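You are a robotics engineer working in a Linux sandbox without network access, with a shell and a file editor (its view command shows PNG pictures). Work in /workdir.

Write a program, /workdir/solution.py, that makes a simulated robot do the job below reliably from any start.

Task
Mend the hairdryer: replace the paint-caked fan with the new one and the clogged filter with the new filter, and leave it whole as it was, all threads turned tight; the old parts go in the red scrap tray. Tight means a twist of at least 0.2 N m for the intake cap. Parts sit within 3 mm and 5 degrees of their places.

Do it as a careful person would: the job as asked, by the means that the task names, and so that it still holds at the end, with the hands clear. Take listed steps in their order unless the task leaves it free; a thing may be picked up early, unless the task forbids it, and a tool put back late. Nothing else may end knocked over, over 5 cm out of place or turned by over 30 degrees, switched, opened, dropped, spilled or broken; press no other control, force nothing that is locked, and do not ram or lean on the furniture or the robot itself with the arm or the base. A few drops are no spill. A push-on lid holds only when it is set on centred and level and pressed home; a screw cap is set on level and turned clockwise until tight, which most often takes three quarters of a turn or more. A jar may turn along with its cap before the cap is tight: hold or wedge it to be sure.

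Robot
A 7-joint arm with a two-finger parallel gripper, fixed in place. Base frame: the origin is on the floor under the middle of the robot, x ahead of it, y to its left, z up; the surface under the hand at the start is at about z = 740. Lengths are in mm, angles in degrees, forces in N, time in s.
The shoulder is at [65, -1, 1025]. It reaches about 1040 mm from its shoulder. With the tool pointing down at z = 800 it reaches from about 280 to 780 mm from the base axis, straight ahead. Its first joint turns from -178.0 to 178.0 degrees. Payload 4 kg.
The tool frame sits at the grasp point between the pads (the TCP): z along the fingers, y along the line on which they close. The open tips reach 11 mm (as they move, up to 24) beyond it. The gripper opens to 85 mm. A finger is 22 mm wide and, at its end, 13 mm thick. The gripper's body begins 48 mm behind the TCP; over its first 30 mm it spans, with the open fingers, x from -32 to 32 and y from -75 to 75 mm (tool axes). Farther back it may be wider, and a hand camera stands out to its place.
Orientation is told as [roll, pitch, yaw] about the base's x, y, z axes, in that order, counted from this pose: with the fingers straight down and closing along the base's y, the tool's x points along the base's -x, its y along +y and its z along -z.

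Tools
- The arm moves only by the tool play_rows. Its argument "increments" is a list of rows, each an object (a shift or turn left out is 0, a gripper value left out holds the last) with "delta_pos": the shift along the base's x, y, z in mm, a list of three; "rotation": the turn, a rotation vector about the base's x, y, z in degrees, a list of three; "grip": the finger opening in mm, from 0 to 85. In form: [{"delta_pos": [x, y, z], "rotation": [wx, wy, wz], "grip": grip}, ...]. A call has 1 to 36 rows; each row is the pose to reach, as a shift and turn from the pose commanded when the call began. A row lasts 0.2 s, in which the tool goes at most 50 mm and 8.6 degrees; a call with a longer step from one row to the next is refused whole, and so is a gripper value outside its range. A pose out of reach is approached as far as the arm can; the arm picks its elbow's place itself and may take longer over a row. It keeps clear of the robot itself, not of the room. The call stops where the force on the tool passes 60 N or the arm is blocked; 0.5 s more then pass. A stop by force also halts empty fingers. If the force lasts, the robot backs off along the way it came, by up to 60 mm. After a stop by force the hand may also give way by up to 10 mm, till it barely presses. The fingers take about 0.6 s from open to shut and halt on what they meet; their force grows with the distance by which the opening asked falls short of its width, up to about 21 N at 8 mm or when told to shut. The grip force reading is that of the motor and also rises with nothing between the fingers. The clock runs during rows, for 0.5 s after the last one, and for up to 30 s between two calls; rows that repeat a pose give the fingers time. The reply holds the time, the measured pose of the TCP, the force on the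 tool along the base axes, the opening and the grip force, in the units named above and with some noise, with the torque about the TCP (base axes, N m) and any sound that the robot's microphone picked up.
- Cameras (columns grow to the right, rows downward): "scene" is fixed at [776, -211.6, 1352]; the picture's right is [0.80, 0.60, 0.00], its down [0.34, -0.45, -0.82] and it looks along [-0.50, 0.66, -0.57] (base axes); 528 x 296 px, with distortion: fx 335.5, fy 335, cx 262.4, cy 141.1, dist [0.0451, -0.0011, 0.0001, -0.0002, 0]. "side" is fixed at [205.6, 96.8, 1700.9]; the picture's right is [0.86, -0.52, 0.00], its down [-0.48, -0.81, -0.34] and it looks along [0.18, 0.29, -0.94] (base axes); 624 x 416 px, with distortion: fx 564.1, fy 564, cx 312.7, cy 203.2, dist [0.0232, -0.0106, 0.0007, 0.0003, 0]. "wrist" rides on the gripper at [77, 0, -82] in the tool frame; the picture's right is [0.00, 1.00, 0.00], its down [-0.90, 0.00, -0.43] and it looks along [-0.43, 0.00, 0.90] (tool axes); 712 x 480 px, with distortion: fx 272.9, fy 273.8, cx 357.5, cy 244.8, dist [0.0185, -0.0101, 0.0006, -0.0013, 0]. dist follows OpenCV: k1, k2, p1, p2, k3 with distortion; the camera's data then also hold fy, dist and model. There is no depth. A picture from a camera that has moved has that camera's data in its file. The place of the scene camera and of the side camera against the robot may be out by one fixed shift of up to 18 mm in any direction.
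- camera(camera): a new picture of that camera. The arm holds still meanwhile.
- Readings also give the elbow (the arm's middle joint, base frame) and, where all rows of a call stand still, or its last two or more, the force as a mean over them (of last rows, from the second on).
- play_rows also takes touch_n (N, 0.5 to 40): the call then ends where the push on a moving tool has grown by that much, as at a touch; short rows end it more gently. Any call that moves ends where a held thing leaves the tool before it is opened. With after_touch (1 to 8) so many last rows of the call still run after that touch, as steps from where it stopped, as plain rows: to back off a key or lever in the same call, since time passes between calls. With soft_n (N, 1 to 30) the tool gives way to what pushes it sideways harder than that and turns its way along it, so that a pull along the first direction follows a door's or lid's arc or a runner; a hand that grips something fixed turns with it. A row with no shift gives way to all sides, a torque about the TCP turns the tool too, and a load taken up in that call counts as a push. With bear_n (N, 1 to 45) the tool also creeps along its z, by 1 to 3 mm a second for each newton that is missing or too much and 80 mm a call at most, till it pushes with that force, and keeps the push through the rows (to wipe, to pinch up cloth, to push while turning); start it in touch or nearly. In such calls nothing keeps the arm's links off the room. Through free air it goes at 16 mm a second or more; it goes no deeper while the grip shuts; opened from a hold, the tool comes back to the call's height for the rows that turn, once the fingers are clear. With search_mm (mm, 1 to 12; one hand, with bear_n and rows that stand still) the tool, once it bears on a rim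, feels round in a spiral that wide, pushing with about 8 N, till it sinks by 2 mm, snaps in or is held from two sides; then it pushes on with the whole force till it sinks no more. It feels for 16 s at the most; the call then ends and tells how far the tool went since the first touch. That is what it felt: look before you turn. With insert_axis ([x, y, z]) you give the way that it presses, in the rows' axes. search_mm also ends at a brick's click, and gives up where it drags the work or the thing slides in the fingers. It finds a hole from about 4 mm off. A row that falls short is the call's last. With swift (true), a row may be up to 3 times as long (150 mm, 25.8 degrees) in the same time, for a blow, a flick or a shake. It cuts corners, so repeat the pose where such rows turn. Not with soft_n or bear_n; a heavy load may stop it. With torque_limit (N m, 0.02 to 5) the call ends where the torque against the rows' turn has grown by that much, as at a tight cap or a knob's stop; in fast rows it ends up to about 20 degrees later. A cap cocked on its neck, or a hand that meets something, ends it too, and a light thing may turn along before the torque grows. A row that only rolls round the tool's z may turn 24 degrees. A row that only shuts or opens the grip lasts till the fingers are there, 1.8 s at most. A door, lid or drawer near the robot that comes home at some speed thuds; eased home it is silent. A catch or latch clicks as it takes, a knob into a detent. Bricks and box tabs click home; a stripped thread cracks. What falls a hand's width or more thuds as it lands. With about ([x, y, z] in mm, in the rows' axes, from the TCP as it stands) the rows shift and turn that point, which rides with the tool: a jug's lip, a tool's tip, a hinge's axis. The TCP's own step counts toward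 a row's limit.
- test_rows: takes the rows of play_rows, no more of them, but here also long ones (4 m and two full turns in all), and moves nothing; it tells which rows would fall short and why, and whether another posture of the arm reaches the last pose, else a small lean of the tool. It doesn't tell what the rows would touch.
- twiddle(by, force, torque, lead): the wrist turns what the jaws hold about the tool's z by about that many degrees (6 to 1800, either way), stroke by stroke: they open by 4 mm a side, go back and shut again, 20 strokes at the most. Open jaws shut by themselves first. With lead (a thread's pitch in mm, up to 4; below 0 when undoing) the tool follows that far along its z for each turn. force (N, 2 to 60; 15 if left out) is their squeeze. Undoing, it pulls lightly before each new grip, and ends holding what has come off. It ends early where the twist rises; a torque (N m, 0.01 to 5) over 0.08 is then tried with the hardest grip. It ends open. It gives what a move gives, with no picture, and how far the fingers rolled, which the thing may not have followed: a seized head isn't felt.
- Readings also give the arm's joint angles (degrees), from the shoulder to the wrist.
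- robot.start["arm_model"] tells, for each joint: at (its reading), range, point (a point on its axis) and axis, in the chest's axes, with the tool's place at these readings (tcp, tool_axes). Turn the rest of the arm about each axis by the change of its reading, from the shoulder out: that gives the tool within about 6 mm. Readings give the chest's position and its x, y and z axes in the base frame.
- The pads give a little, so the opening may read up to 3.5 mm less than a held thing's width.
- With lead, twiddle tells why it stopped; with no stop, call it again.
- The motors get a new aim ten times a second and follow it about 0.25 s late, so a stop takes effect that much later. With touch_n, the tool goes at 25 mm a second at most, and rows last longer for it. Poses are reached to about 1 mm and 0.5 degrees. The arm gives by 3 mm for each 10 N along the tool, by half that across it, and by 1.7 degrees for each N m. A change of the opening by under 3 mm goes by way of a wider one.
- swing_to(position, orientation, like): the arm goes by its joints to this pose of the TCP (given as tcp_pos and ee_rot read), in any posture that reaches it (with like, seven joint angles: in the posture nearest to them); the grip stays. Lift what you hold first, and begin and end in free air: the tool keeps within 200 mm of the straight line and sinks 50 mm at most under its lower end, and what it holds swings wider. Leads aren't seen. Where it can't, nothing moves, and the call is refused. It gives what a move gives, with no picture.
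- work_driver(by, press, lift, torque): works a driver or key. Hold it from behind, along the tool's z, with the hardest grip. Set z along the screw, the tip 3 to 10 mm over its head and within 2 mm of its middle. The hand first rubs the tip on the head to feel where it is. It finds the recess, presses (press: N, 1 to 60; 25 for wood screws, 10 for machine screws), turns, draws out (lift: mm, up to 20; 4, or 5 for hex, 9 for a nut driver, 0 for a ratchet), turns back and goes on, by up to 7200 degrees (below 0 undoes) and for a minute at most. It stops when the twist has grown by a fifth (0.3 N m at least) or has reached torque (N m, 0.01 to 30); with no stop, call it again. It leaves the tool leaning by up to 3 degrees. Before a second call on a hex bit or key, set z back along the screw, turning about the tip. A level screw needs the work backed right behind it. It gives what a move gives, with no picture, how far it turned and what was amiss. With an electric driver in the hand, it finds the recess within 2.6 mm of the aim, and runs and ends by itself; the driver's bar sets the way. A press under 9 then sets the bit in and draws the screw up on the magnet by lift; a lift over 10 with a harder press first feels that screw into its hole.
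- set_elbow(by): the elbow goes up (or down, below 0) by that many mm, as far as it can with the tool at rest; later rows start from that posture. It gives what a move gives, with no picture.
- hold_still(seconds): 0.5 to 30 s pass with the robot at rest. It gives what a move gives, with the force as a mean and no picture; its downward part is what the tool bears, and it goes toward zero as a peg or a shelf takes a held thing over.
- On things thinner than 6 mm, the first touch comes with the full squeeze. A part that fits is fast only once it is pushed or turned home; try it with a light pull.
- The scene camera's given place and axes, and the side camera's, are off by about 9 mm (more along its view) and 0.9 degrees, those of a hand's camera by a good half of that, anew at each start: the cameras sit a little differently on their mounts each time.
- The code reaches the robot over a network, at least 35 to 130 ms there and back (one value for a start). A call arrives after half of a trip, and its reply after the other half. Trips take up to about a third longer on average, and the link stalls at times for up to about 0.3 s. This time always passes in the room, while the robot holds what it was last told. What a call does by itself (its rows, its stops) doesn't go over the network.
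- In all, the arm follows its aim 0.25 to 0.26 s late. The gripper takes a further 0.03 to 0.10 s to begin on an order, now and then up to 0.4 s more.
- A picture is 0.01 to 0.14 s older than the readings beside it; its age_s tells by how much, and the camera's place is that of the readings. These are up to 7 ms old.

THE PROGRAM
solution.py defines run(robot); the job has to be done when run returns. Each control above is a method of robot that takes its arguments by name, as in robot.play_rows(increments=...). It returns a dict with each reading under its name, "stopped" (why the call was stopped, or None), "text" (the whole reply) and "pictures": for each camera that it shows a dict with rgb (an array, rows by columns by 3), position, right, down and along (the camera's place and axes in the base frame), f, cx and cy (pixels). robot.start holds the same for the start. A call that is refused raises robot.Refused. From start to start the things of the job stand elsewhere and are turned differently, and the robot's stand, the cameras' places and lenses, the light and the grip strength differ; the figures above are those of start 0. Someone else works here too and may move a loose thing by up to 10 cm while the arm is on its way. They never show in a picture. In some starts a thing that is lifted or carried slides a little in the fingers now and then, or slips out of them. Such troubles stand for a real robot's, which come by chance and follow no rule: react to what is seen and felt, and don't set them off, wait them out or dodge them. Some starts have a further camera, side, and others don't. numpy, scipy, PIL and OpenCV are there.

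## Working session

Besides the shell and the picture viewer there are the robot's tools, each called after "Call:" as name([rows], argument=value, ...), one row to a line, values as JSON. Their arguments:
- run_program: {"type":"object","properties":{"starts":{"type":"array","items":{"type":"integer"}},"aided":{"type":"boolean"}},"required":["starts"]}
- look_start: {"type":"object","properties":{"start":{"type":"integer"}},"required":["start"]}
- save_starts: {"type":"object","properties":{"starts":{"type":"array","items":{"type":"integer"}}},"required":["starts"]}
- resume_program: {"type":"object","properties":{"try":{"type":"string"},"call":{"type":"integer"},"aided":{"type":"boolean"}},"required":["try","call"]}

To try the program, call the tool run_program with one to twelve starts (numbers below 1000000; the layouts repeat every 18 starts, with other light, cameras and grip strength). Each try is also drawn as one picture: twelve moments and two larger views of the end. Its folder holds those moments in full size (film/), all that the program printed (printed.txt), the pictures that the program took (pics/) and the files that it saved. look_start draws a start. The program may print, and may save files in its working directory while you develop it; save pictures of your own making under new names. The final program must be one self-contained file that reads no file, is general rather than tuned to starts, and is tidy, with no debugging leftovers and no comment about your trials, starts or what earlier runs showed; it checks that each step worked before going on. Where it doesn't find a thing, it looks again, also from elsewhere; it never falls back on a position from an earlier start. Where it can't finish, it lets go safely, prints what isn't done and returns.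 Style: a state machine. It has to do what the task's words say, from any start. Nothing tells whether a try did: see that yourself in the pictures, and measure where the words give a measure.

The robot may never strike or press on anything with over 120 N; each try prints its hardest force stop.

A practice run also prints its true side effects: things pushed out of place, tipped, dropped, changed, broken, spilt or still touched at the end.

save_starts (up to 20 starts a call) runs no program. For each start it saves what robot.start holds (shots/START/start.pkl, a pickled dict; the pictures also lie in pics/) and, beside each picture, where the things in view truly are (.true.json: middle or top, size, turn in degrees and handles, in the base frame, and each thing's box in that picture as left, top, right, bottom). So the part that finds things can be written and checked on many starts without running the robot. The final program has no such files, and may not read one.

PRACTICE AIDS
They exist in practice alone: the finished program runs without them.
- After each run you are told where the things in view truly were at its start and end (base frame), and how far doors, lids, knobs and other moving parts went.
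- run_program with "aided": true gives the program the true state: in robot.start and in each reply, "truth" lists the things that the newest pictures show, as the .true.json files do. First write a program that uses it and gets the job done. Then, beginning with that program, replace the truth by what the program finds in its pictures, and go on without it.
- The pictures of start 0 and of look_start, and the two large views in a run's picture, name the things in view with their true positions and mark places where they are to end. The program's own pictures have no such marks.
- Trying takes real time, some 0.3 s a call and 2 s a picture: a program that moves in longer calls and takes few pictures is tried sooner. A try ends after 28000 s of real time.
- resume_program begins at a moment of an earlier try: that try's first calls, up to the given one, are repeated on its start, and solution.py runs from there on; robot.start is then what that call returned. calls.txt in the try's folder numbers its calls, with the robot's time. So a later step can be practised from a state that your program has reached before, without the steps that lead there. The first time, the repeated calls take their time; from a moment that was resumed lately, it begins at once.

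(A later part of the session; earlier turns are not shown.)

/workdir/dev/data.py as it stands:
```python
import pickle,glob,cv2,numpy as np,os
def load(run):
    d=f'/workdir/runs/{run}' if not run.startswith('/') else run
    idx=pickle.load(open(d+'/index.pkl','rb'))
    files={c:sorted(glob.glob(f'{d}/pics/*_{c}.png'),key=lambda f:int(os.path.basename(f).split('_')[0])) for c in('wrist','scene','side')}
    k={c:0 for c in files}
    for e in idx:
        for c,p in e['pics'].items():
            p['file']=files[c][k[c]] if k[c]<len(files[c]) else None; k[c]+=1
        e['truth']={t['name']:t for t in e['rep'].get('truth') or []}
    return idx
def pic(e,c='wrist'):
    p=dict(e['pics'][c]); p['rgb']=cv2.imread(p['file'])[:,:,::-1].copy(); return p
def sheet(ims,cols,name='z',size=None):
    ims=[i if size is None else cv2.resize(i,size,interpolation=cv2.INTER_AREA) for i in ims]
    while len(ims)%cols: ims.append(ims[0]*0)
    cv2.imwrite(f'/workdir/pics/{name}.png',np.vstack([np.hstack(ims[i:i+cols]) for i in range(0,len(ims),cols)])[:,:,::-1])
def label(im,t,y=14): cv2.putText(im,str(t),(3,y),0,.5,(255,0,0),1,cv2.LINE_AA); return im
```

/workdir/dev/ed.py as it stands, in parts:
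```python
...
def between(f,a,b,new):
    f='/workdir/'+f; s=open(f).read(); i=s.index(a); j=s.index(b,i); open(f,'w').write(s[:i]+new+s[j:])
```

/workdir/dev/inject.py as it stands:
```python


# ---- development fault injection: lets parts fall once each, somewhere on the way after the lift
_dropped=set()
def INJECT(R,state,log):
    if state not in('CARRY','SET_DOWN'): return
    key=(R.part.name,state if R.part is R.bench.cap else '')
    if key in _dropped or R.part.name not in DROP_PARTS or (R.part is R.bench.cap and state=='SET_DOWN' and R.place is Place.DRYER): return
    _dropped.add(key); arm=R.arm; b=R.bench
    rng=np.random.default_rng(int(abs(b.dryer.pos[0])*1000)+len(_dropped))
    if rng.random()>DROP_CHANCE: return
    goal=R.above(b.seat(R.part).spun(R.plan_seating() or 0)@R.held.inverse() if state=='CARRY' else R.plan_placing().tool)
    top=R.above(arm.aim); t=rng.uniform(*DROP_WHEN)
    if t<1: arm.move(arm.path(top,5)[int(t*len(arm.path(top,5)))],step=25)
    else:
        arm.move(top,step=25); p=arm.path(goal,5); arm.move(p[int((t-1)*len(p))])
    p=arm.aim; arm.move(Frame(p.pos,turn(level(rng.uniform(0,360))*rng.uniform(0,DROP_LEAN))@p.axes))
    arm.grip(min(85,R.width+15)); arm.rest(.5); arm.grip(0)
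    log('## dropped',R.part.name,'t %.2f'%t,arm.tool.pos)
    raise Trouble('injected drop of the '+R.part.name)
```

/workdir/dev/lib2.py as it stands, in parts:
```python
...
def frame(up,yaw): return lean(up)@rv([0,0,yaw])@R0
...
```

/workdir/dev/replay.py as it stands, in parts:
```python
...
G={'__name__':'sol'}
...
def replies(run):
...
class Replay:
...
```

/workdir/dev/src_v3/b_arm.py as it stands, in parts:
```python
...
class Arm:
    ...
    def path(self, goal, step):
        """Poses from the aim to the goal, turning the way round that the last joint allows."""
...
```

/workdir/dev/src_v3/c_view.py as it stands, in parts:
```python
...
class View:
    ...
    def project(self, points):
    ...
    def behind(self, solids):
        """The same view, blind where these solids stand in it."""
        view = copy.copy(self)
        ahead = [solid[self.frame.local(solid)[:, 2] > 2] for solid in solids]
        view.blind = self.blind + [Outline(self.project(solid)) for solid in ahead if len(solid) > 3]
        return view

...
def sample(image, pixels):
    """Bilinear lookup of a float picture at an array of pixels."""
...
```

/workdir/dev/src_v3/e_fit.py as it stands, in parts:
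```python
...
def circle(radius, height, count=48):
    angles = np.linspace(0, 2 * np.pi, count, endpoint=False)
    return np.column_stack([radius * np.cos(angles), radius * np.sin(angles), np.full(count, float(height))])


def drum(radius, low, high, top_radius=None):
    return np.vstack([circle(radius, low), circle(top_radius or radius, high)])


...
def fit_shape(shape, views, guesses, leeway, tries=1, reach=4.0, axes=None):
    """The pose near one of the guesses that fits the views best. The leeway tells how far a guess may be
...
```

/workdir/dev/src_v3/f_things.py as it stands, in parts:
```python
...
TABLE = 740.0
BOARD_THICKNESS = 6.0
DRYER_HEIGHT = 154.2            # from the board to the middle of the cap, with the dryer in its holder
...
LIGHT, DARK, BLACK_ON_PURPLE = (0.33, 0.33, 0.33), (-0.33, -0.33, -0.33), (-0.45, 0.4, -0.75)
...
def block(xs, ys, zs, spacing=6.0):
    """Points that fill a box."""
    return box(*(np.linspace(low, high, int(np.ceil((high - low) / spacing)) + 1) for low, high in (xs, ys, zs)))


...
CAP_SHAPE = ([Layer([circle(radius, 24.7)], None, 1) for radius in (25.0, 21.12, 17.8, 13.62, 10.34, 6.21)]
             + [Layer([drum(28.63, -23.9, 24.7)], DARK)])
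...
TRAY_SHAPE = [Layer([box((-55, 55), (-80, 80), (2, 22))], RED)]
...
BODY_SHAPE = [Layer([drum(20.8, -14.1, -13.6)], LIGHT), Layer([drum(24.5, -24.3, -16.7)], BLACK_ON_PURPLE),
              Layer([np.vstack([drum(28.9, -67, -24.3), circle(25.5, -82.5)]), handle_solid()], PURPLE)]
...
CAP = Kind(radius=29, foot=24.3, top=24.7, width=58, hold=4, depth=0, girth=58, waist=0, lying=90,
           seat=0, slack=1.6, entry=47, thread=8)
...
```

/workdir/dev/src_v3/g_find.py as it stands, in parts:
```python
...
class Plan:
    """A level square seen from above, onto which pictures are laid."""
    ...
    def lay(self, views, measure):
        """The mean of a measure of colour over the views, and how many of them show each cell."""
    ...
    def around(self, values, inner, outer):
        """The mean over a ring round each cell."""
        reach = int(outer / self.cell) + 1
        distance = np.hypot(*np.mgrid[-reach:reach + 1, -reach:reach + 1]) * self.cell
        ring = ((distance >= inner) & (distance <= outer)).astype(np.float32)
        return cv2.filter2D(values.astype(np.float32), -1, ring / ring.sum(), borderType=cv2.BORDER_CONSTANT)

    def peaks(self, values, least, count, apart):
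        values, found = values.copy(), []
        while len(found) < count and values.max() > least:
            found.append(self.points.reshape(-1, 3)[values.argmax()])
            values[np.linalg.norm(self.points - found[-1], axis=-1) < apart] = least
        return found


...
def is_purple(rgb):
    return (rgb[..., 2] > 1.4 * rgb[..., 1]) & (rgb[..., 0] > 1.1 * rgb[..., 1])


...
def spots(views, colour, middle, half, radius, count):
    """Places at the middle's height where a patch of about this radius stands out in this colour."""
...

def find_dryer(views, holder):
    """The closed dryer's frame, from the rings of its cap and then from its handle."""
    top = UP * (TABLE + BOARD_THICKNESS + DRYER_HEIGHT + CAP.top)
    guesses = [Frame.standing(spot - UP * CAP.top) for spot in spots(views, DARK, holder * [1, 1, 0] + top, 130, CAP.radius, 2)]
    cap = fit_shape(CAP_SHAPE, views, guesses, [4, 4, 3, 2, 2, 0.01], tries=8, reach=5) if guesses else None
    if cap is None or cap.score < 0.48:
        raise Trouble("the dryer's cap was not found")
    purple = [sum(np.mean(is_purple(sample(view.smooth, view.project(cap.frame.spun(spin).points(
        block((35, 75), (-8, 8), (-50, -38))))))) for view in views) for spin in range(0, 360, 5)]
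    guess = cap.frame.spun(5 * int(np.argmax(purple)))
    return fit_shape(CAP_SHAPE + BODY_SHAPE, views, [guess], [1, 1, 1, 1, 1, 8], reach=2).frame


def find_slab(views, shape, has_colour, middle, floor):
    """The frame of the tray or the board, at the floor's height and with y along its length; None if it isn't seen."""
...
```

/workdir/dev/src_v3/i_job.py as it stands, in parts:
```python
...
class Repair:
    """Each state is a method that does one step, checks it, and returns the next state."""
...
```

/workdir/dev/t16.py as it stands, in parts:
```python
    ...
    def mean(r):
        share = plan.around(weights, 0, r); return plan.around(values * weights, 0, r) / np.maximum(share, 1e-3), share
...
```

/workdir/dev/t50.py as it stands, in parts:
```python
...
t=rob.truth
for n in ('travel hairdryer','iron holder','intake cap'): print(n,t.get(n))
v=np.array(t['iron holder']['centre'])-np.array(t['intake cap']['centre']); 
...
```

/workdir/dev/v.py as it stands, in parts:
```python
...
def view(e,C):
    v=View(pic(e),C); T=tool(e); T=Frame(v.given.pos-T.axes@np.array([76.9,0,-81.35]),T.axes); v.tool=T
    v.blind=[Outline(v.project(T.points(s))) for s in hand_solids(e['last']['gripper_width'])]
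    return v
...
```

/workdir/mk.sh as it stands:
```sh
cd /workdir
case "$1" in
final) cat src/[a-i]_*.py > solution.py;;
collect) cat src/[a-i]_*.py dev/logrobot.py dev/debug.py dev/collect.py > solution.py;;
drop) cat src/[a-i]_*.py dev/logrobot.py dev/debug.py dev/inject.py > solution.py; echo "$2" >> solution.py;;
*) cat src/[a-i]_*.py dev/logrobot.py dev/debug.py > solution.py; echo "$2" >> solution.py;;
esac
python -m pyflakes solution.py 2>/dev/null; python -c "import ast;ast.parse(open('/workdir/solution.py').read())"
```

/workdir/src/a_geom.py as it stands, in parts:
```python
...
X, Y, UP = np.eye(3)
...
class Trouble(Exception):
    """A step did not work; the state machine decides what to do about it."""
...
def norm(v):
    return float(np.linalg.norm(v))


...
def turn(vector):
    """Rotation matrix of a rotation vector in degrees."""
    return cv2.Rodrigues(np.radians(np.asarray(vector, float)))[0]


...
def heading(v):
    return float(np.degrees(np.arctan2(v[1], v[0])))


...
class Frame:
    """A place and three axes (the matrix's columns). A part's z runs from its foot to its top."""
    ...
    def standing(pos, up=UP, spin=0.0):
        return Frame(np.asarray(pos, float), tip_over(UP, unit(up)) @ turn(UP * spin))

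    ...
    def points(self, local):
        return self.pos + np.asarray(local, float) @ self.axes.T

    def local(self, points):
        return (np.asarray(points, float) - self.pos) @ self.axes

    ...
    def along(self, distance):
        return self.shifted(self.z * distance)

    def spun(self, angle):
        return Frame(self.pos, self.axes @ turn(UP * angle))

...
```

View /tmp/a.png

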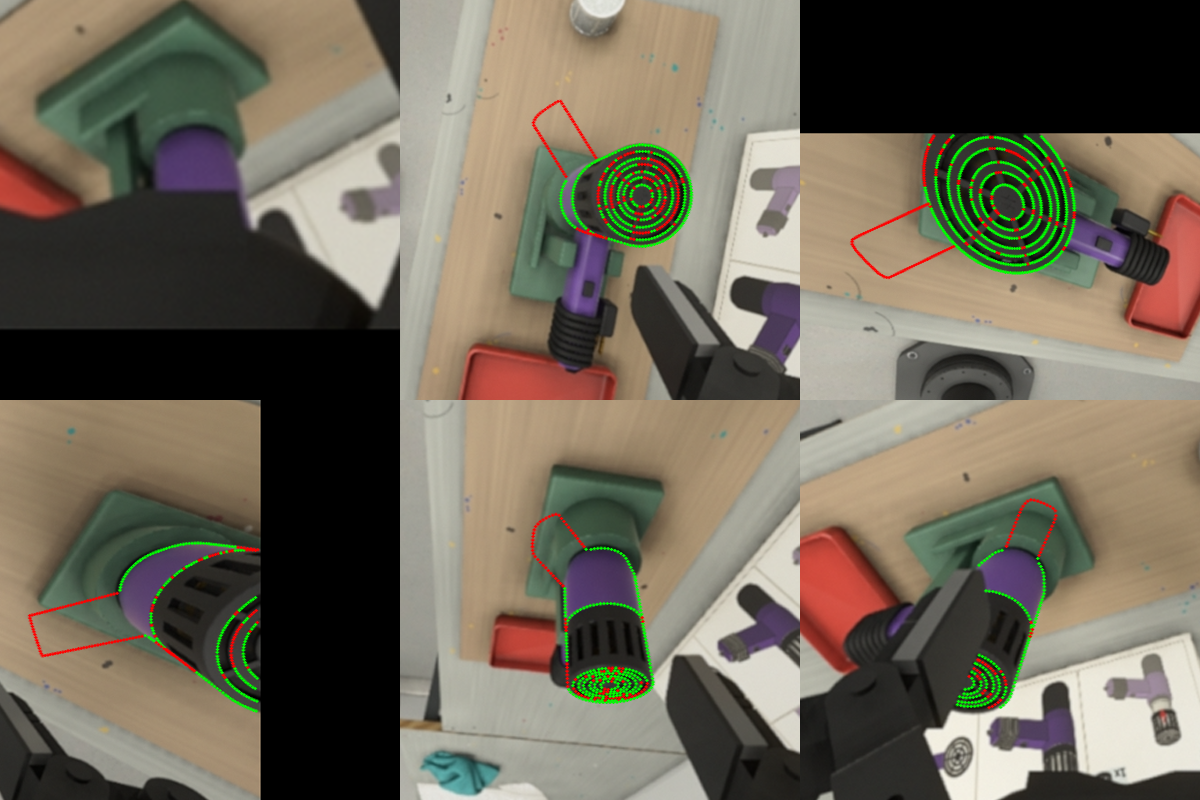

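```bash
cd /workdir/dev; cat ../src/c_view.py; ls ../runs/*/replies.pkl | wc -l; ls ../runs/*/replies.pkl | cut -d/ -f3 | cut -c1-3 | uniq -c; nproc
```

```text
# ---------------------------------------------------------------- pictures

def grey_gains(rgb):
    """Gains that take a camera's colour cast out, from a picture of a room that is mostly grey."""
    pixels = cv2.blur(rgb, (5, 5)).reshape(-1, 3).astype(np.float32)
    pixels = pixels[(pixels.min(axis=1) > 30) & (pixels.max(axis=1) < 250)]
    return np.median(pixels.mean(axis=1, keepdims=True) / pixels, axis=0) if len(pixels) else np.ones(3, np.float32)


class View:
    """A picture with its camera. Without gains for its colours, it finds its own."""

    def __init__(self, picture, gains=None):
        self.rgb = np.ascontiguousarray(picture["rgb"][..., :3], np.uint8)
        axes = np.column_stack([picture["right"], picture["down"], picture["along"]])
        self.frame = self.given = Frame(np.array(picture["position"], float), Rotation.from_matrix(axes).as_matrix())
        self.focal = np.array([picture["f"], picture.get("fy", picture["f"])], float)
        self.centre = np.array([picture["cx"], picture["cy"]], float)
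        self.lens = np.zeros(5)
        if picture.get("dist") is not None:
            self.lens[:len(picture["dist"][:5])] = picture["dist"][:5]
        self.size = np.array(self.rgb.shape[1::-1])
        self.gains = grey_gains(self.rgb) if gains is None else gains
        self.smooth = cv2.GaussianBlur(self.rgb * self.gains, (0, 0), 0.6)
        self.blind = []

    def project(self, points):
        local = self.frame.local(points)
        slopes = local[..., :2] / np.maximum(local[..., 2:], 1.0)
        x, y = np.moveaxis(np.clip(slopes, -2, 2), -1, 0)
        k1, k2, p1, p2, k3 = self.lens
        r2 = np.minimum(x * x + y * y, 3.0)
        radial = r2 * (k1 + r2 * (k2 + r2 * k3))
        bend = np.stack([x * radial + 2 * p1 * x * y + p2 * (r2 + 2 * x * x),
                         y * radial + p1 * (r2 + 2 * y * y) + 2 * p2 * x * y], -1)
        return (slopes + bend) * self.focal + self.centre

    def slopes(self, pixels):
        """Pixels as x/z and y/z in the camera's axes."""
        matrix = np.array([[self.focal[0], 0, self.centre[0]], [0, self.focal[1], self.centre[1]], [0, 0, 1]])
        return cv2.undistortPoints(np.reshape(pixels, (-1, 1, 2)).astype(float), matrix, self.lens).reshape(-1, 2)

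    def behind(self, solids):
        """The same view, blind where these solids stand in it."""
        view = copy.copy(self)
        ahead = [solid[self.frame.local(solid)[:, 2] > 2] for solid in solids]
        view.blind = self.blind + [Outline(self.project(solid)) for solid in ahead if len(solid) > 3]
        return view

    def shows(self, pixels, margin=2):
        return np.all((pixels >= margin) & (pixels < self.size - 1 - margin), axis=-1)


def sample(image, pixels):
    """Bilinear lookup of a float picture at an array of pixels."""
    x = np.clip(pixels[..., 0], 0, image.shape[1] - 1.001)
    y = np.clip(pixels[..., 1], 0, image.shape[0] - 1.001)
    column, row = x.astype(int), y.astype(int)
    fx, fy = x - column, y - row
    if image.ndim == 3:
        fx, fy = fx[..., None], fy[..., None]
    return ((image[row, column] * (1 - fx) + image[row, column + 1] * fx) * (1 - fy)
            + (image[row + 1, column] * (1 - fx) + image[row + 1, column + 1] * fx) * fy)


121
      6 014
     12 015
      2 017
     12 018
     12 019
      3 020
      4 021
      6 022
     12 023
      8 029
      8 030
      6 031
      2 032
     12 033
      2 035
      2 036
     12 038
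2
```

```bash
cd /workdir/dev; cat > t51.py <<'E'
from replay import *
import replay as RP, sys, multiprocessing as mp
def one(d):
    run=os.path.basename(os.path.dirname(d))
    try:
        rob=Replay(run,40); R=Repair(rob); got={}
        class Done(BaseException): pass
        def fd(views,holder):
            got['views']=views; got['holder']=holder; raise Done()
        old=G['find_dryer']; G['find_dryer']=fd
        try: R.run()
        except (Done,Stop): pass
        G['find_dryer']=old
        if not got: return run,None
        t=rob.truth.get('travel hairdryer')
        views=got['views']
        top = UP * (TABLE + BOARD_THICKNESS + DRYER_HEIGHT + CAP.top)
        guesses = [Frame.standing(spot - UP * CAP.top) for spot in spots(views, DARK, got['holder'] * [1, 1, 0] + top, 130, CAP.radius, 2)]
        cap = fit_shape(CAP_SHAPE, views, guesses, [4, 4, 3, 2, 2, 0.01], tries=8, reach=5)
        purple = [sum(np.mean(is_purple(sample(view.smooth, view.project(cap.frame.spun(spin).points(block((35, 75), (-8, 8), (-50, -38))))))) for view in views) for spin in range(0, 360, 5)]
        h=heading(cap.frame.spun(5*int(np.argmax(purple))).axes[:,0])
        for v in views: v.smooth=None
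        pickle.dump(dict(views=views,cap=cap,truth=rob.truth,holder=got['holder']),open(f'/tmp/sv/{run}.pkl','wb'))
        return run,(round(cap.score,2),round(h),t and t['yaw'])
    except Exception as e: return run,repr(e)
os.makedirs('/tmp/sv',exist_ok=True)
ds={}
for d in sorted(glob.glob('/workdir/runs/*/replies.pkl')): ds[d.split('_start')[1].split('/')[0]]=d
with mp.Pool(2) as p:
    for run,r in p.imap(one,list(ds.values())): print(run,r,flush=True)
E
timeout 560 python t51.py 2>&1 | grep -v "^Trouble" | awk '{printf "%s; ", $0} END {print ""}'
```

```text
[ WARN:0@0.439] global loadsave.cpp:275 findDecoder imread_(''): can't open/read file: check file path/integrity; 014_start1 TypeError("'NoneType' object is not subscriptable"); [ WARN:0@0.447] global loadsave.cpp:275 findDecoder imread_(''): can't open/read file: check file path/integrity; [ WARN:0@0.455] global loadsave.cpp:275 findDecoder imread_(''): can't open/read file: check file path/integrity; [ WARN:0@0.462] global loadsave.cpp:275 findDecoder imread_(''): can't open/read file: check file path/integrity; [ WARN:0@0.469] global loadsave.cpp:275 findDecoder imread_(''): can't open/read file: check file path/integrity; [ WARN:0@0.477] global loadsave.cpp:275 findDecoder imread_(''): can't open/read file: check file path/integrity; [ WARN:0@0.483] global loadsave.cpp:275 findDecoder imread_(''): can't open/read file: check file path/integrity; [ WARN:0@0.491] global loadsave.cpp:275 findDecoder imread_(''): can't open/read file: check file path/integrity; [ WARN:0@0.498] global loadsave.cpp:275 findDecoder imread_(''): can't open/read file: check file path/integrity; [ WARN:0@0.503] global loadsave.cpp:275 findDecoder imread_(''): can't open/read file: check file path/integrity; [ WARN:0@0.505] global loadsave.cpp:275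 findDecoder imread_(''): can't open/read file: check file path/integrity; [ WARN:0@0.511] global loadsave.cpp:275 findDecoder imread_(''): can't open/read file: check file path/integrity; 017_start2 TypeError("'NoneType' object is not subscriptable"); 015_start3 TypeError("'NoneType' object is not subscriptable"); 014_start4 TypeError("'NoneType' object is not subscriptable"); 014_start5 TypeError("'NoneType' object is not subscriptable"); 014_start6 TypeError("'NoneType' object is not subscriptable"); 015_start10 TypeError("'NoneType' object is not subscriptable"); 015_start11 TypeError("'NoneType' object is not subscriptable"); 015_start12 TypeError("'NoneType' object is not subscriptable"); 015_start13 TypeError("'NoneType' object is not subscriptable"); 015_start14 TypeError("'NoneType' object is not subscriptable"); 015_start15 TypeError("'NoneType' object is not subscriptable"); [ WARN:0@0.518] global loadsave.cpp:275 findDecoder imread_(''): can't open/read file: check file path/integrity; 018_start16 TypeError("'NoneType' object is not subscriptable"); [ WARN:0@0.522] global loadsave.cpp:275 findDecoder imread_(''): can't open/read file: check file path/integrity; [ WARN:0@0.529] global loadsave.cpp:275 findDecoder imread_(''): can't open/read file: check file path/integrity; 015_start17 TypeError("'NoneType' object is not subscriptable"); [ WARN:0@0.531] global loadsave.cpp:275 findDecoder imread_(''): can't open/read file: check file path/integrity; 015_start7 TypeError("'NoneType' object is not subscriptable"); 015_start8 TypeError("'NoneType' object is not subscriptable"); [ WARN:0@0.536] global loadsave.cpp:275 findDecoder imread_(''): can't open/read file: check file path/integrity; [ WARN:0@0.542] global loadsave.cpp:275 findDecoder imread_(''): can't open/read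 file: check file path/integrity; [ WARN:0@0.548] global loadsave.cpp:275 findDecoder imread_(''): can't open/read file: check file path/integrity; 015_start9 TypeError("'NoneType' object is not subscriptable"); [ WARN:0@0.569] global loadsave.cpp:275 findDecoder imread_(''): can't open/read file: check file path/integrity; 017_start0 TypeError("'NoneType' object is not subscriptable"); 018_start100 TypeError("'NoneType' object is not subscriptable"); 018_start101 TypeError("'NoneType' object is not subscriptable"); [ WARN:0@0.602] global loadsave.cpp:275 findDecoder imread_(''): can't open/read file: check file path/integrity; 018_start102 TypeError("'NoneType' object is not subscriptable"); [ WARN:0@0.611] global loadsave.cpp:275 findDecoder imread_(''): can't open/read file: check file path/integrity; [ WARN:0@7.003] global loadsave.cpp:275 findDecoder imread_(''): can't open/read file: check file path/integrity; [ WARN:0@7.020] global loadsave.cpp:275 findDecoder imread_(''): can't open/read file: check file path/integrity; [ WARN:0@7.036] global loadsave.cpp:275 findDecoder imread_(''): can't open/read file: check file path/integrity; [ WARN:0@7.052] global loadsave.cpp:275 findDecoder imread_(''): can't open/read file: check file path/integrity; [ WARN:0@7.065] global loadsave.cpp:275 findDecoder imread_(''): can't open/read file: check file path/integrity; [ WARN:0@7.077] global loadsave.cpp:275 findDecoder imread_(''): can't open/read file: check file path/integrity; 023_start103 (np.float64(0.77), -45, -45.0); 018_start104 TypeError("'NoneType' object is not subscriptable"); 023_start105 (np.float64(0.72), -45, -45.0); 018_start106 TypeError("'NoneType' object is not subscriptable"); 018_start107 TypeError("'NoneType' object is not subscriptable"); 018_start108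 TypeError("'NoneType' object is not subscriptable"); 018_start109 TypeError("'NoneType' object is not subscriptable"); 018_start110 TypeError("'NoneType' object is not subscriptable"); 019_start111 TypeError("'NoneType' object is not subscriptable"); [ WARN:0@7.098] global loadsave.cpp:275 findDecoder imread_(''): can't open/read file: check file path/integrity; 019_start112 TypeError("'NoneType' object is not subscriptable"); [ WARN:0@7.102] global loadsave.cpp:275 findDecoder imread_(''): can't open/read file: check file path/integrity; 019_start113 TypeError("'NoneType' object is not subscriptable"); [ WARN:0@7.112] global loadsave.cpp:275 findDecoder imread_(''): can't open/read file: check file path/integrity; [ WARN:0@7.113] global loadsave.cpp:275 findDecoder imread_(''): can't open/read file: check file path/integrity; 020_start114 TypeError("'NoneType' object is not subscriptable"); 019_start115 TypeError("'NoneType' object is not subscriptable"); [ WARN:0@7.135] global loadsave.cpp:275 findDecoder imread_(''): can't open/read file: check file path/integrity; [ WARN:0@7.136] global loadsave.cpp:275 findDecoder imread_(''): can't open/read file: check file path/integrity; 020_start116 TypeError("'NoneType' object is not subscriptable"); 020_start117 TypeError("'NoneType' object is not subscriptable"); [ WARN:0@7.150] global loadsave.cpp:275 findDecoder imread_(''): can't open/read file: check file path/integrity; 019_start118 TypeError("'NoneType' object is not subscriptable"); [ WARN:0@7.156] global loadsave.cpp:275 findDecoder imread_(''): can't open/read file: check file path/integrity; 019_start119 TypeError("'NoneType' object is not subscriptable"); [ WARN:0@7.168] global loadsave.cpp:275 findDecoder imread_(''): can't open/read file: check file path/integrity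; 019_start120 TypeError("'NoneType' object is not subscriptable"); [ WARN:0@7.176] global loadsave.cpp:275 findDecoder imread_(''): can't open/read file: check file path/integrity; 021_start121 TypeError("'NoneType' object is not subscriptable"); [ WARN:0@7.188] global loadsave.cpp:275 findDecoder imread_(''): can't open/read file: check file path/integrity; 021_start122 TypeError("'NoneType' object is not subscriptable"); [ WARN:0@7.195] global loadsave.cpp:275 findDecoder imread_(''): can't open/read file: check file path/integrity; 021_start123 TypeError("'NoneType' object is not subscriptable"); [ WARN:0@7.206] global loadsave.cpp:275 findDecoder imread_(''): can't open/read file: check file path/integrity; 021_start124 TypeError("'NoneType' object is not subscriptable"); [ WARN:0@7.213] global loadsave.cpp:275 findDecoder imread_(''): can't open/read file: check file path/integrity; 022_start130 TypeError("'NoneType' object is not subscriptable"); [ WARN:0@7.224] global loadsave.cpp:275 findDecoder imread_(''): can't open/read file: check file path/integrity; [ WARN:0@7.225] global loadsave.cpp:275 findDecoder imread_(''): can't open/read file: check file path/integrity; 022_start131 TypeError("'NoneType' object is not subscriptable"); 022_start132 TypeError("'NoneType' object is not subscriptable"); [ WARN:0@7.245] global loadsave.cpp:275 findDecoder imread_(''): can't open/read file: check file path/integrity; [ WARN:0@7.245] global loadsave.cpp:275 findDecoder imread_(''): can't open/read file: check file path/integrity; 022_start133 TypeError("'NoneType' object is not subscriptable"); 022_start134 TypeError("'NoneType' object is not subscriptable"); [ WARN:0@7.259] global loadsave.cpp:275 findDecoder imread_(''): can't open/read file: check file path/integrity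; 022_start135 TypeError("'NoneType' object is not subscriptable"); 023_start136 (np.float64(0.6), -45, -45.0); 023_start137 (np.float64(0.7), -45, -45.0); 023_start138 (np.float64(0.71), -45, -45.0); 023_start139 (np.float64(0.71), -45, -45.0); 023_start140 (np.float64(0.72), -45, -45.0); 023_start141 (np.float64(0.75), -45, -45.0); 023_start142 (np.float64(0.69), -45, -45.0); 023_start143 (np.float64(0.68), -45, -45.0); 023_start144 (np.float64(0.68), -45, -45.0); 023_start145 (np.float64(0.75), -45, -45.0); 029_start300 (np.float64(0.6), -50, -45.0); 031_start301 (np.float64(0.69), -45, -45.0); 029_start302 (np.float64(0.75), -45, -45.0); 029_start303 (np.float64(0.71), -45, -45.0); 031_start304 (np.float64(0.74), -45, -45.0); 029_start305 (np.float64(0.7), -45, -45.0); 029_start306 (np.float64(0.66), -45, -45.0); 031_start307 (np.float64(0.72), -45, -45.0); 030_start310 (np.float64(0.61), -45, -45.0); 030_start311 (np.float64(0.65), -45, -45.0); 030_start312 (np.float64(0.71), -45, -45.0); 030_start313 (np.float64(0.76), -45, -45.0); 030_start314 (np.float64(0.72), -45, -45.0); 030_start315 (np.float64(0.66), -45, -45.0); 030_start316 (np.float64(0.65), -45, -45.0); 030_start317 (np.float64(0.7), -45, -45.0); 031_start320 (np.float64(0.75), -45, -45.0); 031_start321 (np.float64(0.74), -45, -45.0); 031_start322 (np.float64(0.74), -45, -45.0); 032_start323 (np.float64(0.6), -45, -45.0); 032_start324 (np.float64(0.69), -45, -45.0); 033_start400 (np.float64(0.61), -45, -45.0); 033_start401 (np.float64(0.71), -45, -45.0); 033_start402 (np.float64(0.69), -45, -45.0); 033_start403 (np.float64(0.7), -45, -45.0); 033_start404 (np.float64(0.73), -45, -45.0); 033_start405 (np.float64(0.75), -45, -45.0); 033_start406 (np.float64(0.73), -45, -45.0); 033_start407 (np.float64(0.69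), -45, -45.0); 033_start408 (np.float64(0.71), -45, -45.0); 033_start409 (np.float64(0.73), -45, -45.0); 033_start410 (np.float64(0.71), -45, -45.0); 033_start411 (np.float64(0.75), -45, -45.0); 036_start412 (np.float64(0.65), -45, -45.0); 035_start413 (np.float64(0.67), -45, -45.0); 036_start414 (np.float64(0.6), -45, -45.0); 038_start512 (np.float64(0.72), -45, -45.0); 038_start513 (np.float64(0.67), -45, -45.0); 038_start514 (np.float64(0.62), -45, -45.0); 038_start515 (np.float64(0.71), -180, -45.0); 038_start516 (np.float64(0.53), -45, -45.0); 038_start517 (np.float64(0.68), -45, -45.0); 038_start518 (np.float64(0.74), -45, -45.0); 038_start519 (np.float64(0.65), -45, -45.0); 038_start520 (np.float64(0.75), -45, -45.0); 038_start521 (np.float64(0.72), -45, -45.0); 038_start522 (np.float64(0.63), -45, -45.0); 038_start523 (np.float64(0.73), -45, -45.0); 
```

```bash
cd /workdir/dev; cat > t52.py <<'E'
from replay import *
def old(views,cap):
    return np.array([sum(np.mean(is_purple(sample(view.smooth, view.project(cap.spun(spin).points(block((35, 75), (-8, 8), (-50, -38))))))) for view in views) for spin in range(0, 360, 5)])
def new(views,cap):
    past=[view.behind([cap.points(drum(33,-105,27))]) for view in views]
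    plan=Plan(cap.along(-40).pos,84,2)
    pur=plan.lay(past,is_purple)[0]
    loc=cap.local(plan.points); out=[]
    for spin in range(0,360,5):
        x,y=(loc[...,:2]@turn(UP*spin)[:2,:2]).transpose(2,0,1)
        out.append(pur[(x>35)&(x<75)&(abs(y)<8)].mean())
    return np.array(out)
def new2(views,cap):
    past=[view.behind([cap.points(drum(33,-105,27))]) for view in views]
    plan=Plan(cap.along(-40).pos,84,2)
    pur=plan.around(plan.lay(past,is_purple)[0],0,12)
    ring=np.abs(np.linalg.norm(cap.local(plan.points)[...,:2],axis=-1)-55)<2
    pts=plan.points[ring]; v=pur[ring]
    ang=np.degrees(np.arctan2(*cap.local(pts)[:,1::-1].T))%360
    return np.array([v[np.abs((ang-s+180)%360-180)<2.6].max() for s in range(0,360,5)])
def new3(views,cap):
    past=[view.behind([cap.points(drum(33,-105,27))]) for view in views]
    plan=Plan(cap.along(-40).pos,84,2)
    pur,cnt=plan.lay(past,is_purple)
    pur=plan.around(pur*cnt,0,12)
    ring=np.abs(np.linalg.norm(cap.local(plan.points)[...,:2],axis=-1)-55)<2
    pts=plan.points[ring]; v=pur[ring]
    ang=np.degrees(np.arctan2(*cap.local(pts)[:,1::-1].T))%360
    return np.array([v[np.abs((ang-s+180)%360-180)<2.6].max() for s in range(0,360,5)])
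res={}
for f in sorted(glob.glob('/tmp/sv/*.pkl')):
    d=pickle.load(open(f,'rb')); views=d['views']; cap=d['cap'].frame
    for v in views: v.smooth=cv2.GaussianBlur(v.rgb*v.gains,(0,0),0.6)
    hs=np.array([heading(cap.spun(s).axes[:,0]) for s in range(0,360,5)]); err=np.abs((hs+45+180)%360-180)
    for fn in (old,new,new2,new3):
        for nm,sub in (('all',views),('no1',views[1:]),('no12',views[2:]),('no13',views[1:2]+views[3:])):
            p=fn(sub,cap); res.setdefault((fn.__name__,nm),[]).append((err[p.argmax()],p[err<20].max(),p[err>35].max()))
for k,v in res.items():
    v=np.array(v); print(k,'wrong',(v[:,0]>15).sum(),'err max ok %.0f'%v[v[:,0]<=15,0].max(),'true min %.2f med %.2f'%(v[:,1].min(),np.median(v[:,1])),'false max %.2f med %.2f'%(v[:,2].max(),np.median(v[:,2])),'worst ratio %.2f'%(v[:,2]/np.maximum(v[:,1],1e-3)).max())
E
timeout 560 python t52.py
```

```text
('old', 'all') wrong 1 err max ok 5 true min 1.48 med 2.73 false max 1.69 med 0.95 worst ratio 1.14
('old', 'no1') wrong 0 err max ok 0 true min 1.48 med 1.79 false max 1.17 med 0.95 worst ratio 0.70
('old', 'no12') wrong 36 err max ok 5 true min 0.56 med 0.86 false max 1.17 med 0.95 worst ratio 1.80
('old', 'no13') wrong 12 err max ok 5 true min 0.92 med 1.12 false max 1.17 med 0.95 worst ratio 1.13
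('new', 'all') wrong 0 err max ok 5 true min 0.85 med 0.89 false max 0.06 med 0.02 worst ratio 0.06
('new', 'no1') wrong 0 err max ok 5 true min 0.80 med 0.87 false max 0.04 med 0.01 worst ratio 0.05
('new', 'no12') wrong 0 err max ok 10 true min 0.29 med 0.53 false max 0.04 med 0.00 worst ratio 0.07
('new', 'no13') wrong 0 err max ok 10 true min 0.85 med 0.92 false max 0.04 med 0.01 worst ratio 0.05
('new2', 'all') wrong 0 err max ok 5 true min 0.94 med 0.95 false max 0.00 med 0.00 worst ratio 0.00
('new2', 'no1') wrong 0 err max ok 5 true min 0.94 med 0.96 false max 0.00 med 0.00 worst ratio 0.00
('new2', 'no12') wrong 0 err max ok 5 true min 0.33 med 0.79 false max 0.00 med 0.00 worst ratio 0.01
('new2', 'no13') wrong 0 err max ok 5 true min 0.95 med 0.97 false max 0.00 med 0.00 worst ratio 0.00
('new3', 'all') wrong 0 err max ok 5 true min 1.50 med 2.70 false max 0.01 med 0.00 worst ratio 0.00
('new3', 'no1') wrong 0 err max ok 5 true min 1.29 med 1.75 false max 0.01 med 0.00 worst ratio 0.01
('new3', 'no12') wrong 2 err max ok 5 true min 0.40 med 0.82 false max 0.01 med 0.00 worst ratio 0.01
('new3', 'no13') wrong 0 err max ok 5 true min 0.95 med 0.97 false max 0.01 med 0.00 worst ratio 0.01
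```

```bash
cd /workdir; cat src/a_geom.py; diff -r src dev/src_v3 && echo same; cat dev/ed.py; awk 'length>130 {print FILENAME": "FNR": "$0}' src/*.py
```

```text
"""Mends the hairdryer: cap off, old filter and fan into the scrap tray, new fan and filter on, cap tight.

Everything is found by fitting the things' shapes to edges in the hand camera's pictures. The state machine,
Repair, at the end of this file picks each step from what is then known of the bench, so a part that slips
or is moved is looked for and taken up again.
"""
import collections
import contextlib
import copy
import enum
import itertools
from dataclasses import dataclass

import cv2
import numpy as np
from scipy.optimize import least_squares
from scipy.sparse import coo_matrix
from scipy.sparse.csgraph import connected_components
from scipy.spatial import cKDTree
from scipy.spatial.transform import Rotation

# ---------------------------------------------------------------- geometry

X, Y, UP = np.eye(3)
TOOL_DOWN = np.diag([-1.0, 1.0, -1.0])


class Trouble(Exception):
    """A step did not work; the state machine decides what to do about it."""


class OutOfReach(Trouble):
    pass


def norm(v):
    return float(np.linalg.norm(v))


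def unit(v):
    return np.asarray(v, float) / norm(v)


def wrap(angle, period=360.0):
    return (angle + period / 2) % period - period / 2


def turn(vector):
    """Rotation matrix of a rotation vector in degrees."""
    return cv2.Rodrigues(np.radians(np.asarray(vector, float)))[0]


def turn_vector(matrix):
    return Rotation.from_matrix(matrix).as_rotvec(degrees=True)


def angle_between(a, b):
    return float(np.degrees(np.arctan2(norm(np.cross(a, b)), np.dot(a, b))))


def tip_over(start, end):
    """The shortest rotation that takes one direction to another."""
    axis = np.cross(start, end)
    if norm(axis) < 1e-9:
        return np.eye(3) if np.dot(start, end) > 0 else turn(180 * X)
    return turn(unit(axis) * angle_between(start, end))


def heading(v):
    return float(np.degrees(np.arctan2(v[1], v[0])))


def level(angle):
    return np.array([np.cos(np.radians(angle)), np.sin(np.radians(angle)), 0.0])


@dataclass(frozen=True)
class Frame:
    """A place and three axes (the matrix's columns). A part's z runs from its foot to its top."""
    pos: np.ndarray
    axes: np.ndarray

    @staticmethod
    def standing(pos, up=UP, spin=0.0):
        return Frame(np.asarray(pos, float), tip_over(UP, unit(up)) @ turn(UP * spin))

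    @property
    def z(self):
        return self.axes[:, 2]

    def __matmul__(self, other):
        return Frame(self.pos + self.axes @ other.pos, self.axes @ other.axes)

    def inverse(self):
        return Frame(-self.axes.T @ self.pos, self.axes.T)

    def angle_to(self, other):
        return norm(turn_vector(other.axes @ self.axes.T))

    def points(self, local):
        return self.pos + np.asarray(local, float) @ self.axes.T

    def local(self, points):
        return (np.asarray(points, float) - self.pos) @ self.axes

    def shifted(self, by):
        return Frame(self.pos + by, self.axes)

    def along(self, distance):
        return self.shifted(self.z * distance)

    def spun(self, angle):
        return Frame(self.pos, self.axes @ turn(UP * angle))

    def nudged(self, change):
        """Shifted by the first three numbers and turned by the last three, in its own axes."""
        return self @ Frame(np.asarray(change[:3], float), turn(change[3:6]))


ORIGIN = Frame(np.zeros(3), np.eye(3))


same
def sub(f,a,b,n=1):
    f='/workdir/'+f; s=open(f).read(); assert s.count(a)>=1,(f,a); open(f,'w').write(s.replace(a,b) if n==0 else s.replace(a,b,n))
def between(f,a,b,new):
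    f='/workdir/'+f; s=open(f).read(); i=s.index(a); j=s.index(b,i); open(f,'w').write(s[:i]+new+s[j:])
src/f_things.py: 66:     return np.vstack([circle(r, z, int(r) + 3) for r in np.arange(radius, 0, -7) for z in np.linspace(low, high, int((high - low) / 6) + 2)])
src/h_bench.py: 211:         found = fit.frame if fit.score > 0.4 and fit.count > 60 else find_slab(views, TRAY_SHAPE, is_red, self.dryer.pos, self.floor)
```

```bash
cd /workdir/dev; cat > e8.py <<'E'
from ed import *
between('src/g_find.py','    purple = [sum(np.mean(is_purple','    return fit_shape(CAP_SHAPE + BODY_SHAPE','''    plan, barrel = Plan(cap.frame.along(-40).pos, 84, 2), cap.frame.points(drum(33, -105, 27))
    purple = plan.around(plan.lay([view.behind([barrel]) for view in views], is_purple)[0], 0, 12)
    ring = np.abs(np.linalg.norm(cap.frame.local(plan.points)[..., :2], axis=-1) - 55) < 2
    handles = plan.peaks(purple * ring, 0.25, 1, 1)
    if not handles:
        raise Trouble("the dryer's handle was not found")
    guess = cap.frame.spun(heading(cap.frame.local(handles[0])))
''')
sub('src/f_things.py','''    return np.vstack([circle(r, z, int(r) + 3) for r in np.arange(radius, 0, -7) for z in np.linspace(low, high, int((high - low) / 6) + 2)])''',
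'''    heights = np.linspace(low, high, int((high - low) / 6) + 2)
    return np.vstack([circle(r, z, int(r) + 3) for r in np.arange(radius, 0, -7) for z in heights])''')
sub('src/h_bench.py','''        found = fit.frame if fit.score > 0.4 and fit.count > 60 else find_slab(views, TRAY_SHAPE, is_red, self.dryer.pos, self.floor)
''','''        still_there = fit.score > 0.4 and fit.count > 60
        found = fit.frame if still_there else find_slab(views, TRAY_SHAPE, is_red, self.dryer.pos, self.floor)
''')
E
python e8.py; cat > t53.py <<'E'
from replay import *
out=[]
for f in sorted(glob.glob('/tmp/sv/*.pkl')):
    d=pickle.load(open(f,'rb')); views=d['views']
    for v in views: v.smooth=cv2.GaussianBlur(v.rgb*v.gains,(0,0),0.6)
    F=find_dryer(views,d['holder']); out.append(round(heading(F.axes[:,0]),1))
print(out)
E
timeout 560 python t53.py
```

```text
[-45.1, -45.0, -45.0, -45.5, -44.8, -45.1, -45.1, -45.2, -45.2, -45.0, -45.3, -45.0, -46.1, -45.1, -45.0, -45.1, -45.2, -45.4, -45.3, -45.0, -45.1, -45.2, -45.1, -45.3, -45.0, -45.0, -45.2, -45.1, -45.2, -45.1, -45.0, -45.1, -45.0, -45.7, -45.0, -45.4, -45.3, -44.9, -45.2, -45.2, -45.1, -45.1, -45.2, -45.3, -45.0, -45.0, -45.4, -45.3, -45.2, -45.2, -45.5, -45.1, -45.1, -45.2, -45.3, -45.3, -45.3, -45.2, -45.3, -45.0]
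```

```bash
cd /workdir; cat runs/038_start523/printed.txt; grep -n "^==\|^!!" runs/038_start523/log.txt | sed -n 38,100p | cut -c1-110
```

```text
Trouble in CARRY: a move was stopped: stopped in row 6: the held thing left the tool; the commanded pose is now the measured one
Trouble in LOCATE: the new filter is not where it was
Trouble in SEARCH: the new filter was not found
The dryer has its new fan and filter, its cap is tight, and the old parts lie in the tray.
calls 416 pics 102 t 1084.5 cpu 370
208:== SEARCH new filter call 119 cpu 16
276:== NEXT_STEP new filter call 156 cpu 72
277:== LOCATE new filter call 156 cpu 72
283:!!  Trouble('the new filter is not where it was')
284:== RECOVER new filter call 158 cpu 72
287:== NEXT_STEP new filter call 160 cpu 72
288:== SEARCH new filter call 160 cpu 72
449:!!  Trouble('the new filter was not found')
450:== RECOVER new filter call 241 cpu 238
453:== NEXT_STEP new filter call 243 cpu 238
454:== SEARCH new filter call 243 cpu 238
481:== NEXT_STEP new filter call 256 cpu 275
482:== LOCATE new fan call 256 cpu 275
489:== NEXT_STEP new fan call 259 cpu 275
490:== LOCATE new filter call 259 cpu 275
494:== GRASP new filter call 261 cpu 276
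507:== LIFT new filter call 270 cpu 277
509:== CARRY new filter call 271 cpu 277
510:== SET_DOWN new filter call 271 cpu 277
524:== VERIFY new filter call 280 cpu 280
526:== NEXT_STEP new filter call 281 cpu 280
527:== SEARCH new filter call 281 cpu 280
564:== NEXT_STEP new filter call 296 cpu 315
565:== LOCATE new filter call 296 cpu 315
570:== GRASP new filter call 299 cpu 316
585:== LIFT new filter call 310 cpu 316
587:== CARRY new filter call 311 cpu 316
588:== SET_DOWN new filter call 311 cpu 316
601:== VERIFY new filter call 319 cpu 319
603:== NEXT_STEP new filter call 320 cpu 319
604:== SEARCH new filter call 320 cpu 319
641:== NEXT_STEP new filter call 335 cpu 359
642:== LOCATE new filter call 335 cpu 359
647:== GRASP new filter call 338 cpu 359
659:== LIFT new filter call 346 cpu 360
661:== CARRY new filter call 347 cpu 360
664:== ALIGN new filter call 349 cpu 360
682:== LOWER new filter call 360 cpu 361
694:== LOWER new filter call 366 cpu 361
701:== VERIFY new filter call 370 cpu 361
707:== NEXT_STEP new filter call 371 cpu 362
708:== LOCATE intake cap call 371 cpu 362
713:== GRASP intake cap call 374 cpu 363
720:== LOCATE intake cap call 377 cpu 365
725:== GRASP intake cap call 380 cpu 366
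740:== LIFT intake cap call 391 cpu 367
742:== CARRY intake cap call 392 cpu 367
745:== ALIGN intake cap call 394 cpu 367
759:== LOWER intake cap call 401 cpu 368
771:== TIGHTEN intake cap call 409 cpu 369
775:== VERIFY intake cap call 412 cpu 369
780:== NEXT_STEP intake cap call 413 cpu 370
781:== FINAL_CHECK call 413 cpu 370
788:== REPORT call 416 cpu 370
```

```bash
cd /workdir; sh mk.sh final; cp solution.py dev/final_v4.py; rm -rf dev/src_v4; cp -r src dev/src_v4; wc solution.py; grep -n "open(\|truth\|log(" solution.py | grep -v "np.log"
```

```text
 1675  9773 83330 solution.py
```

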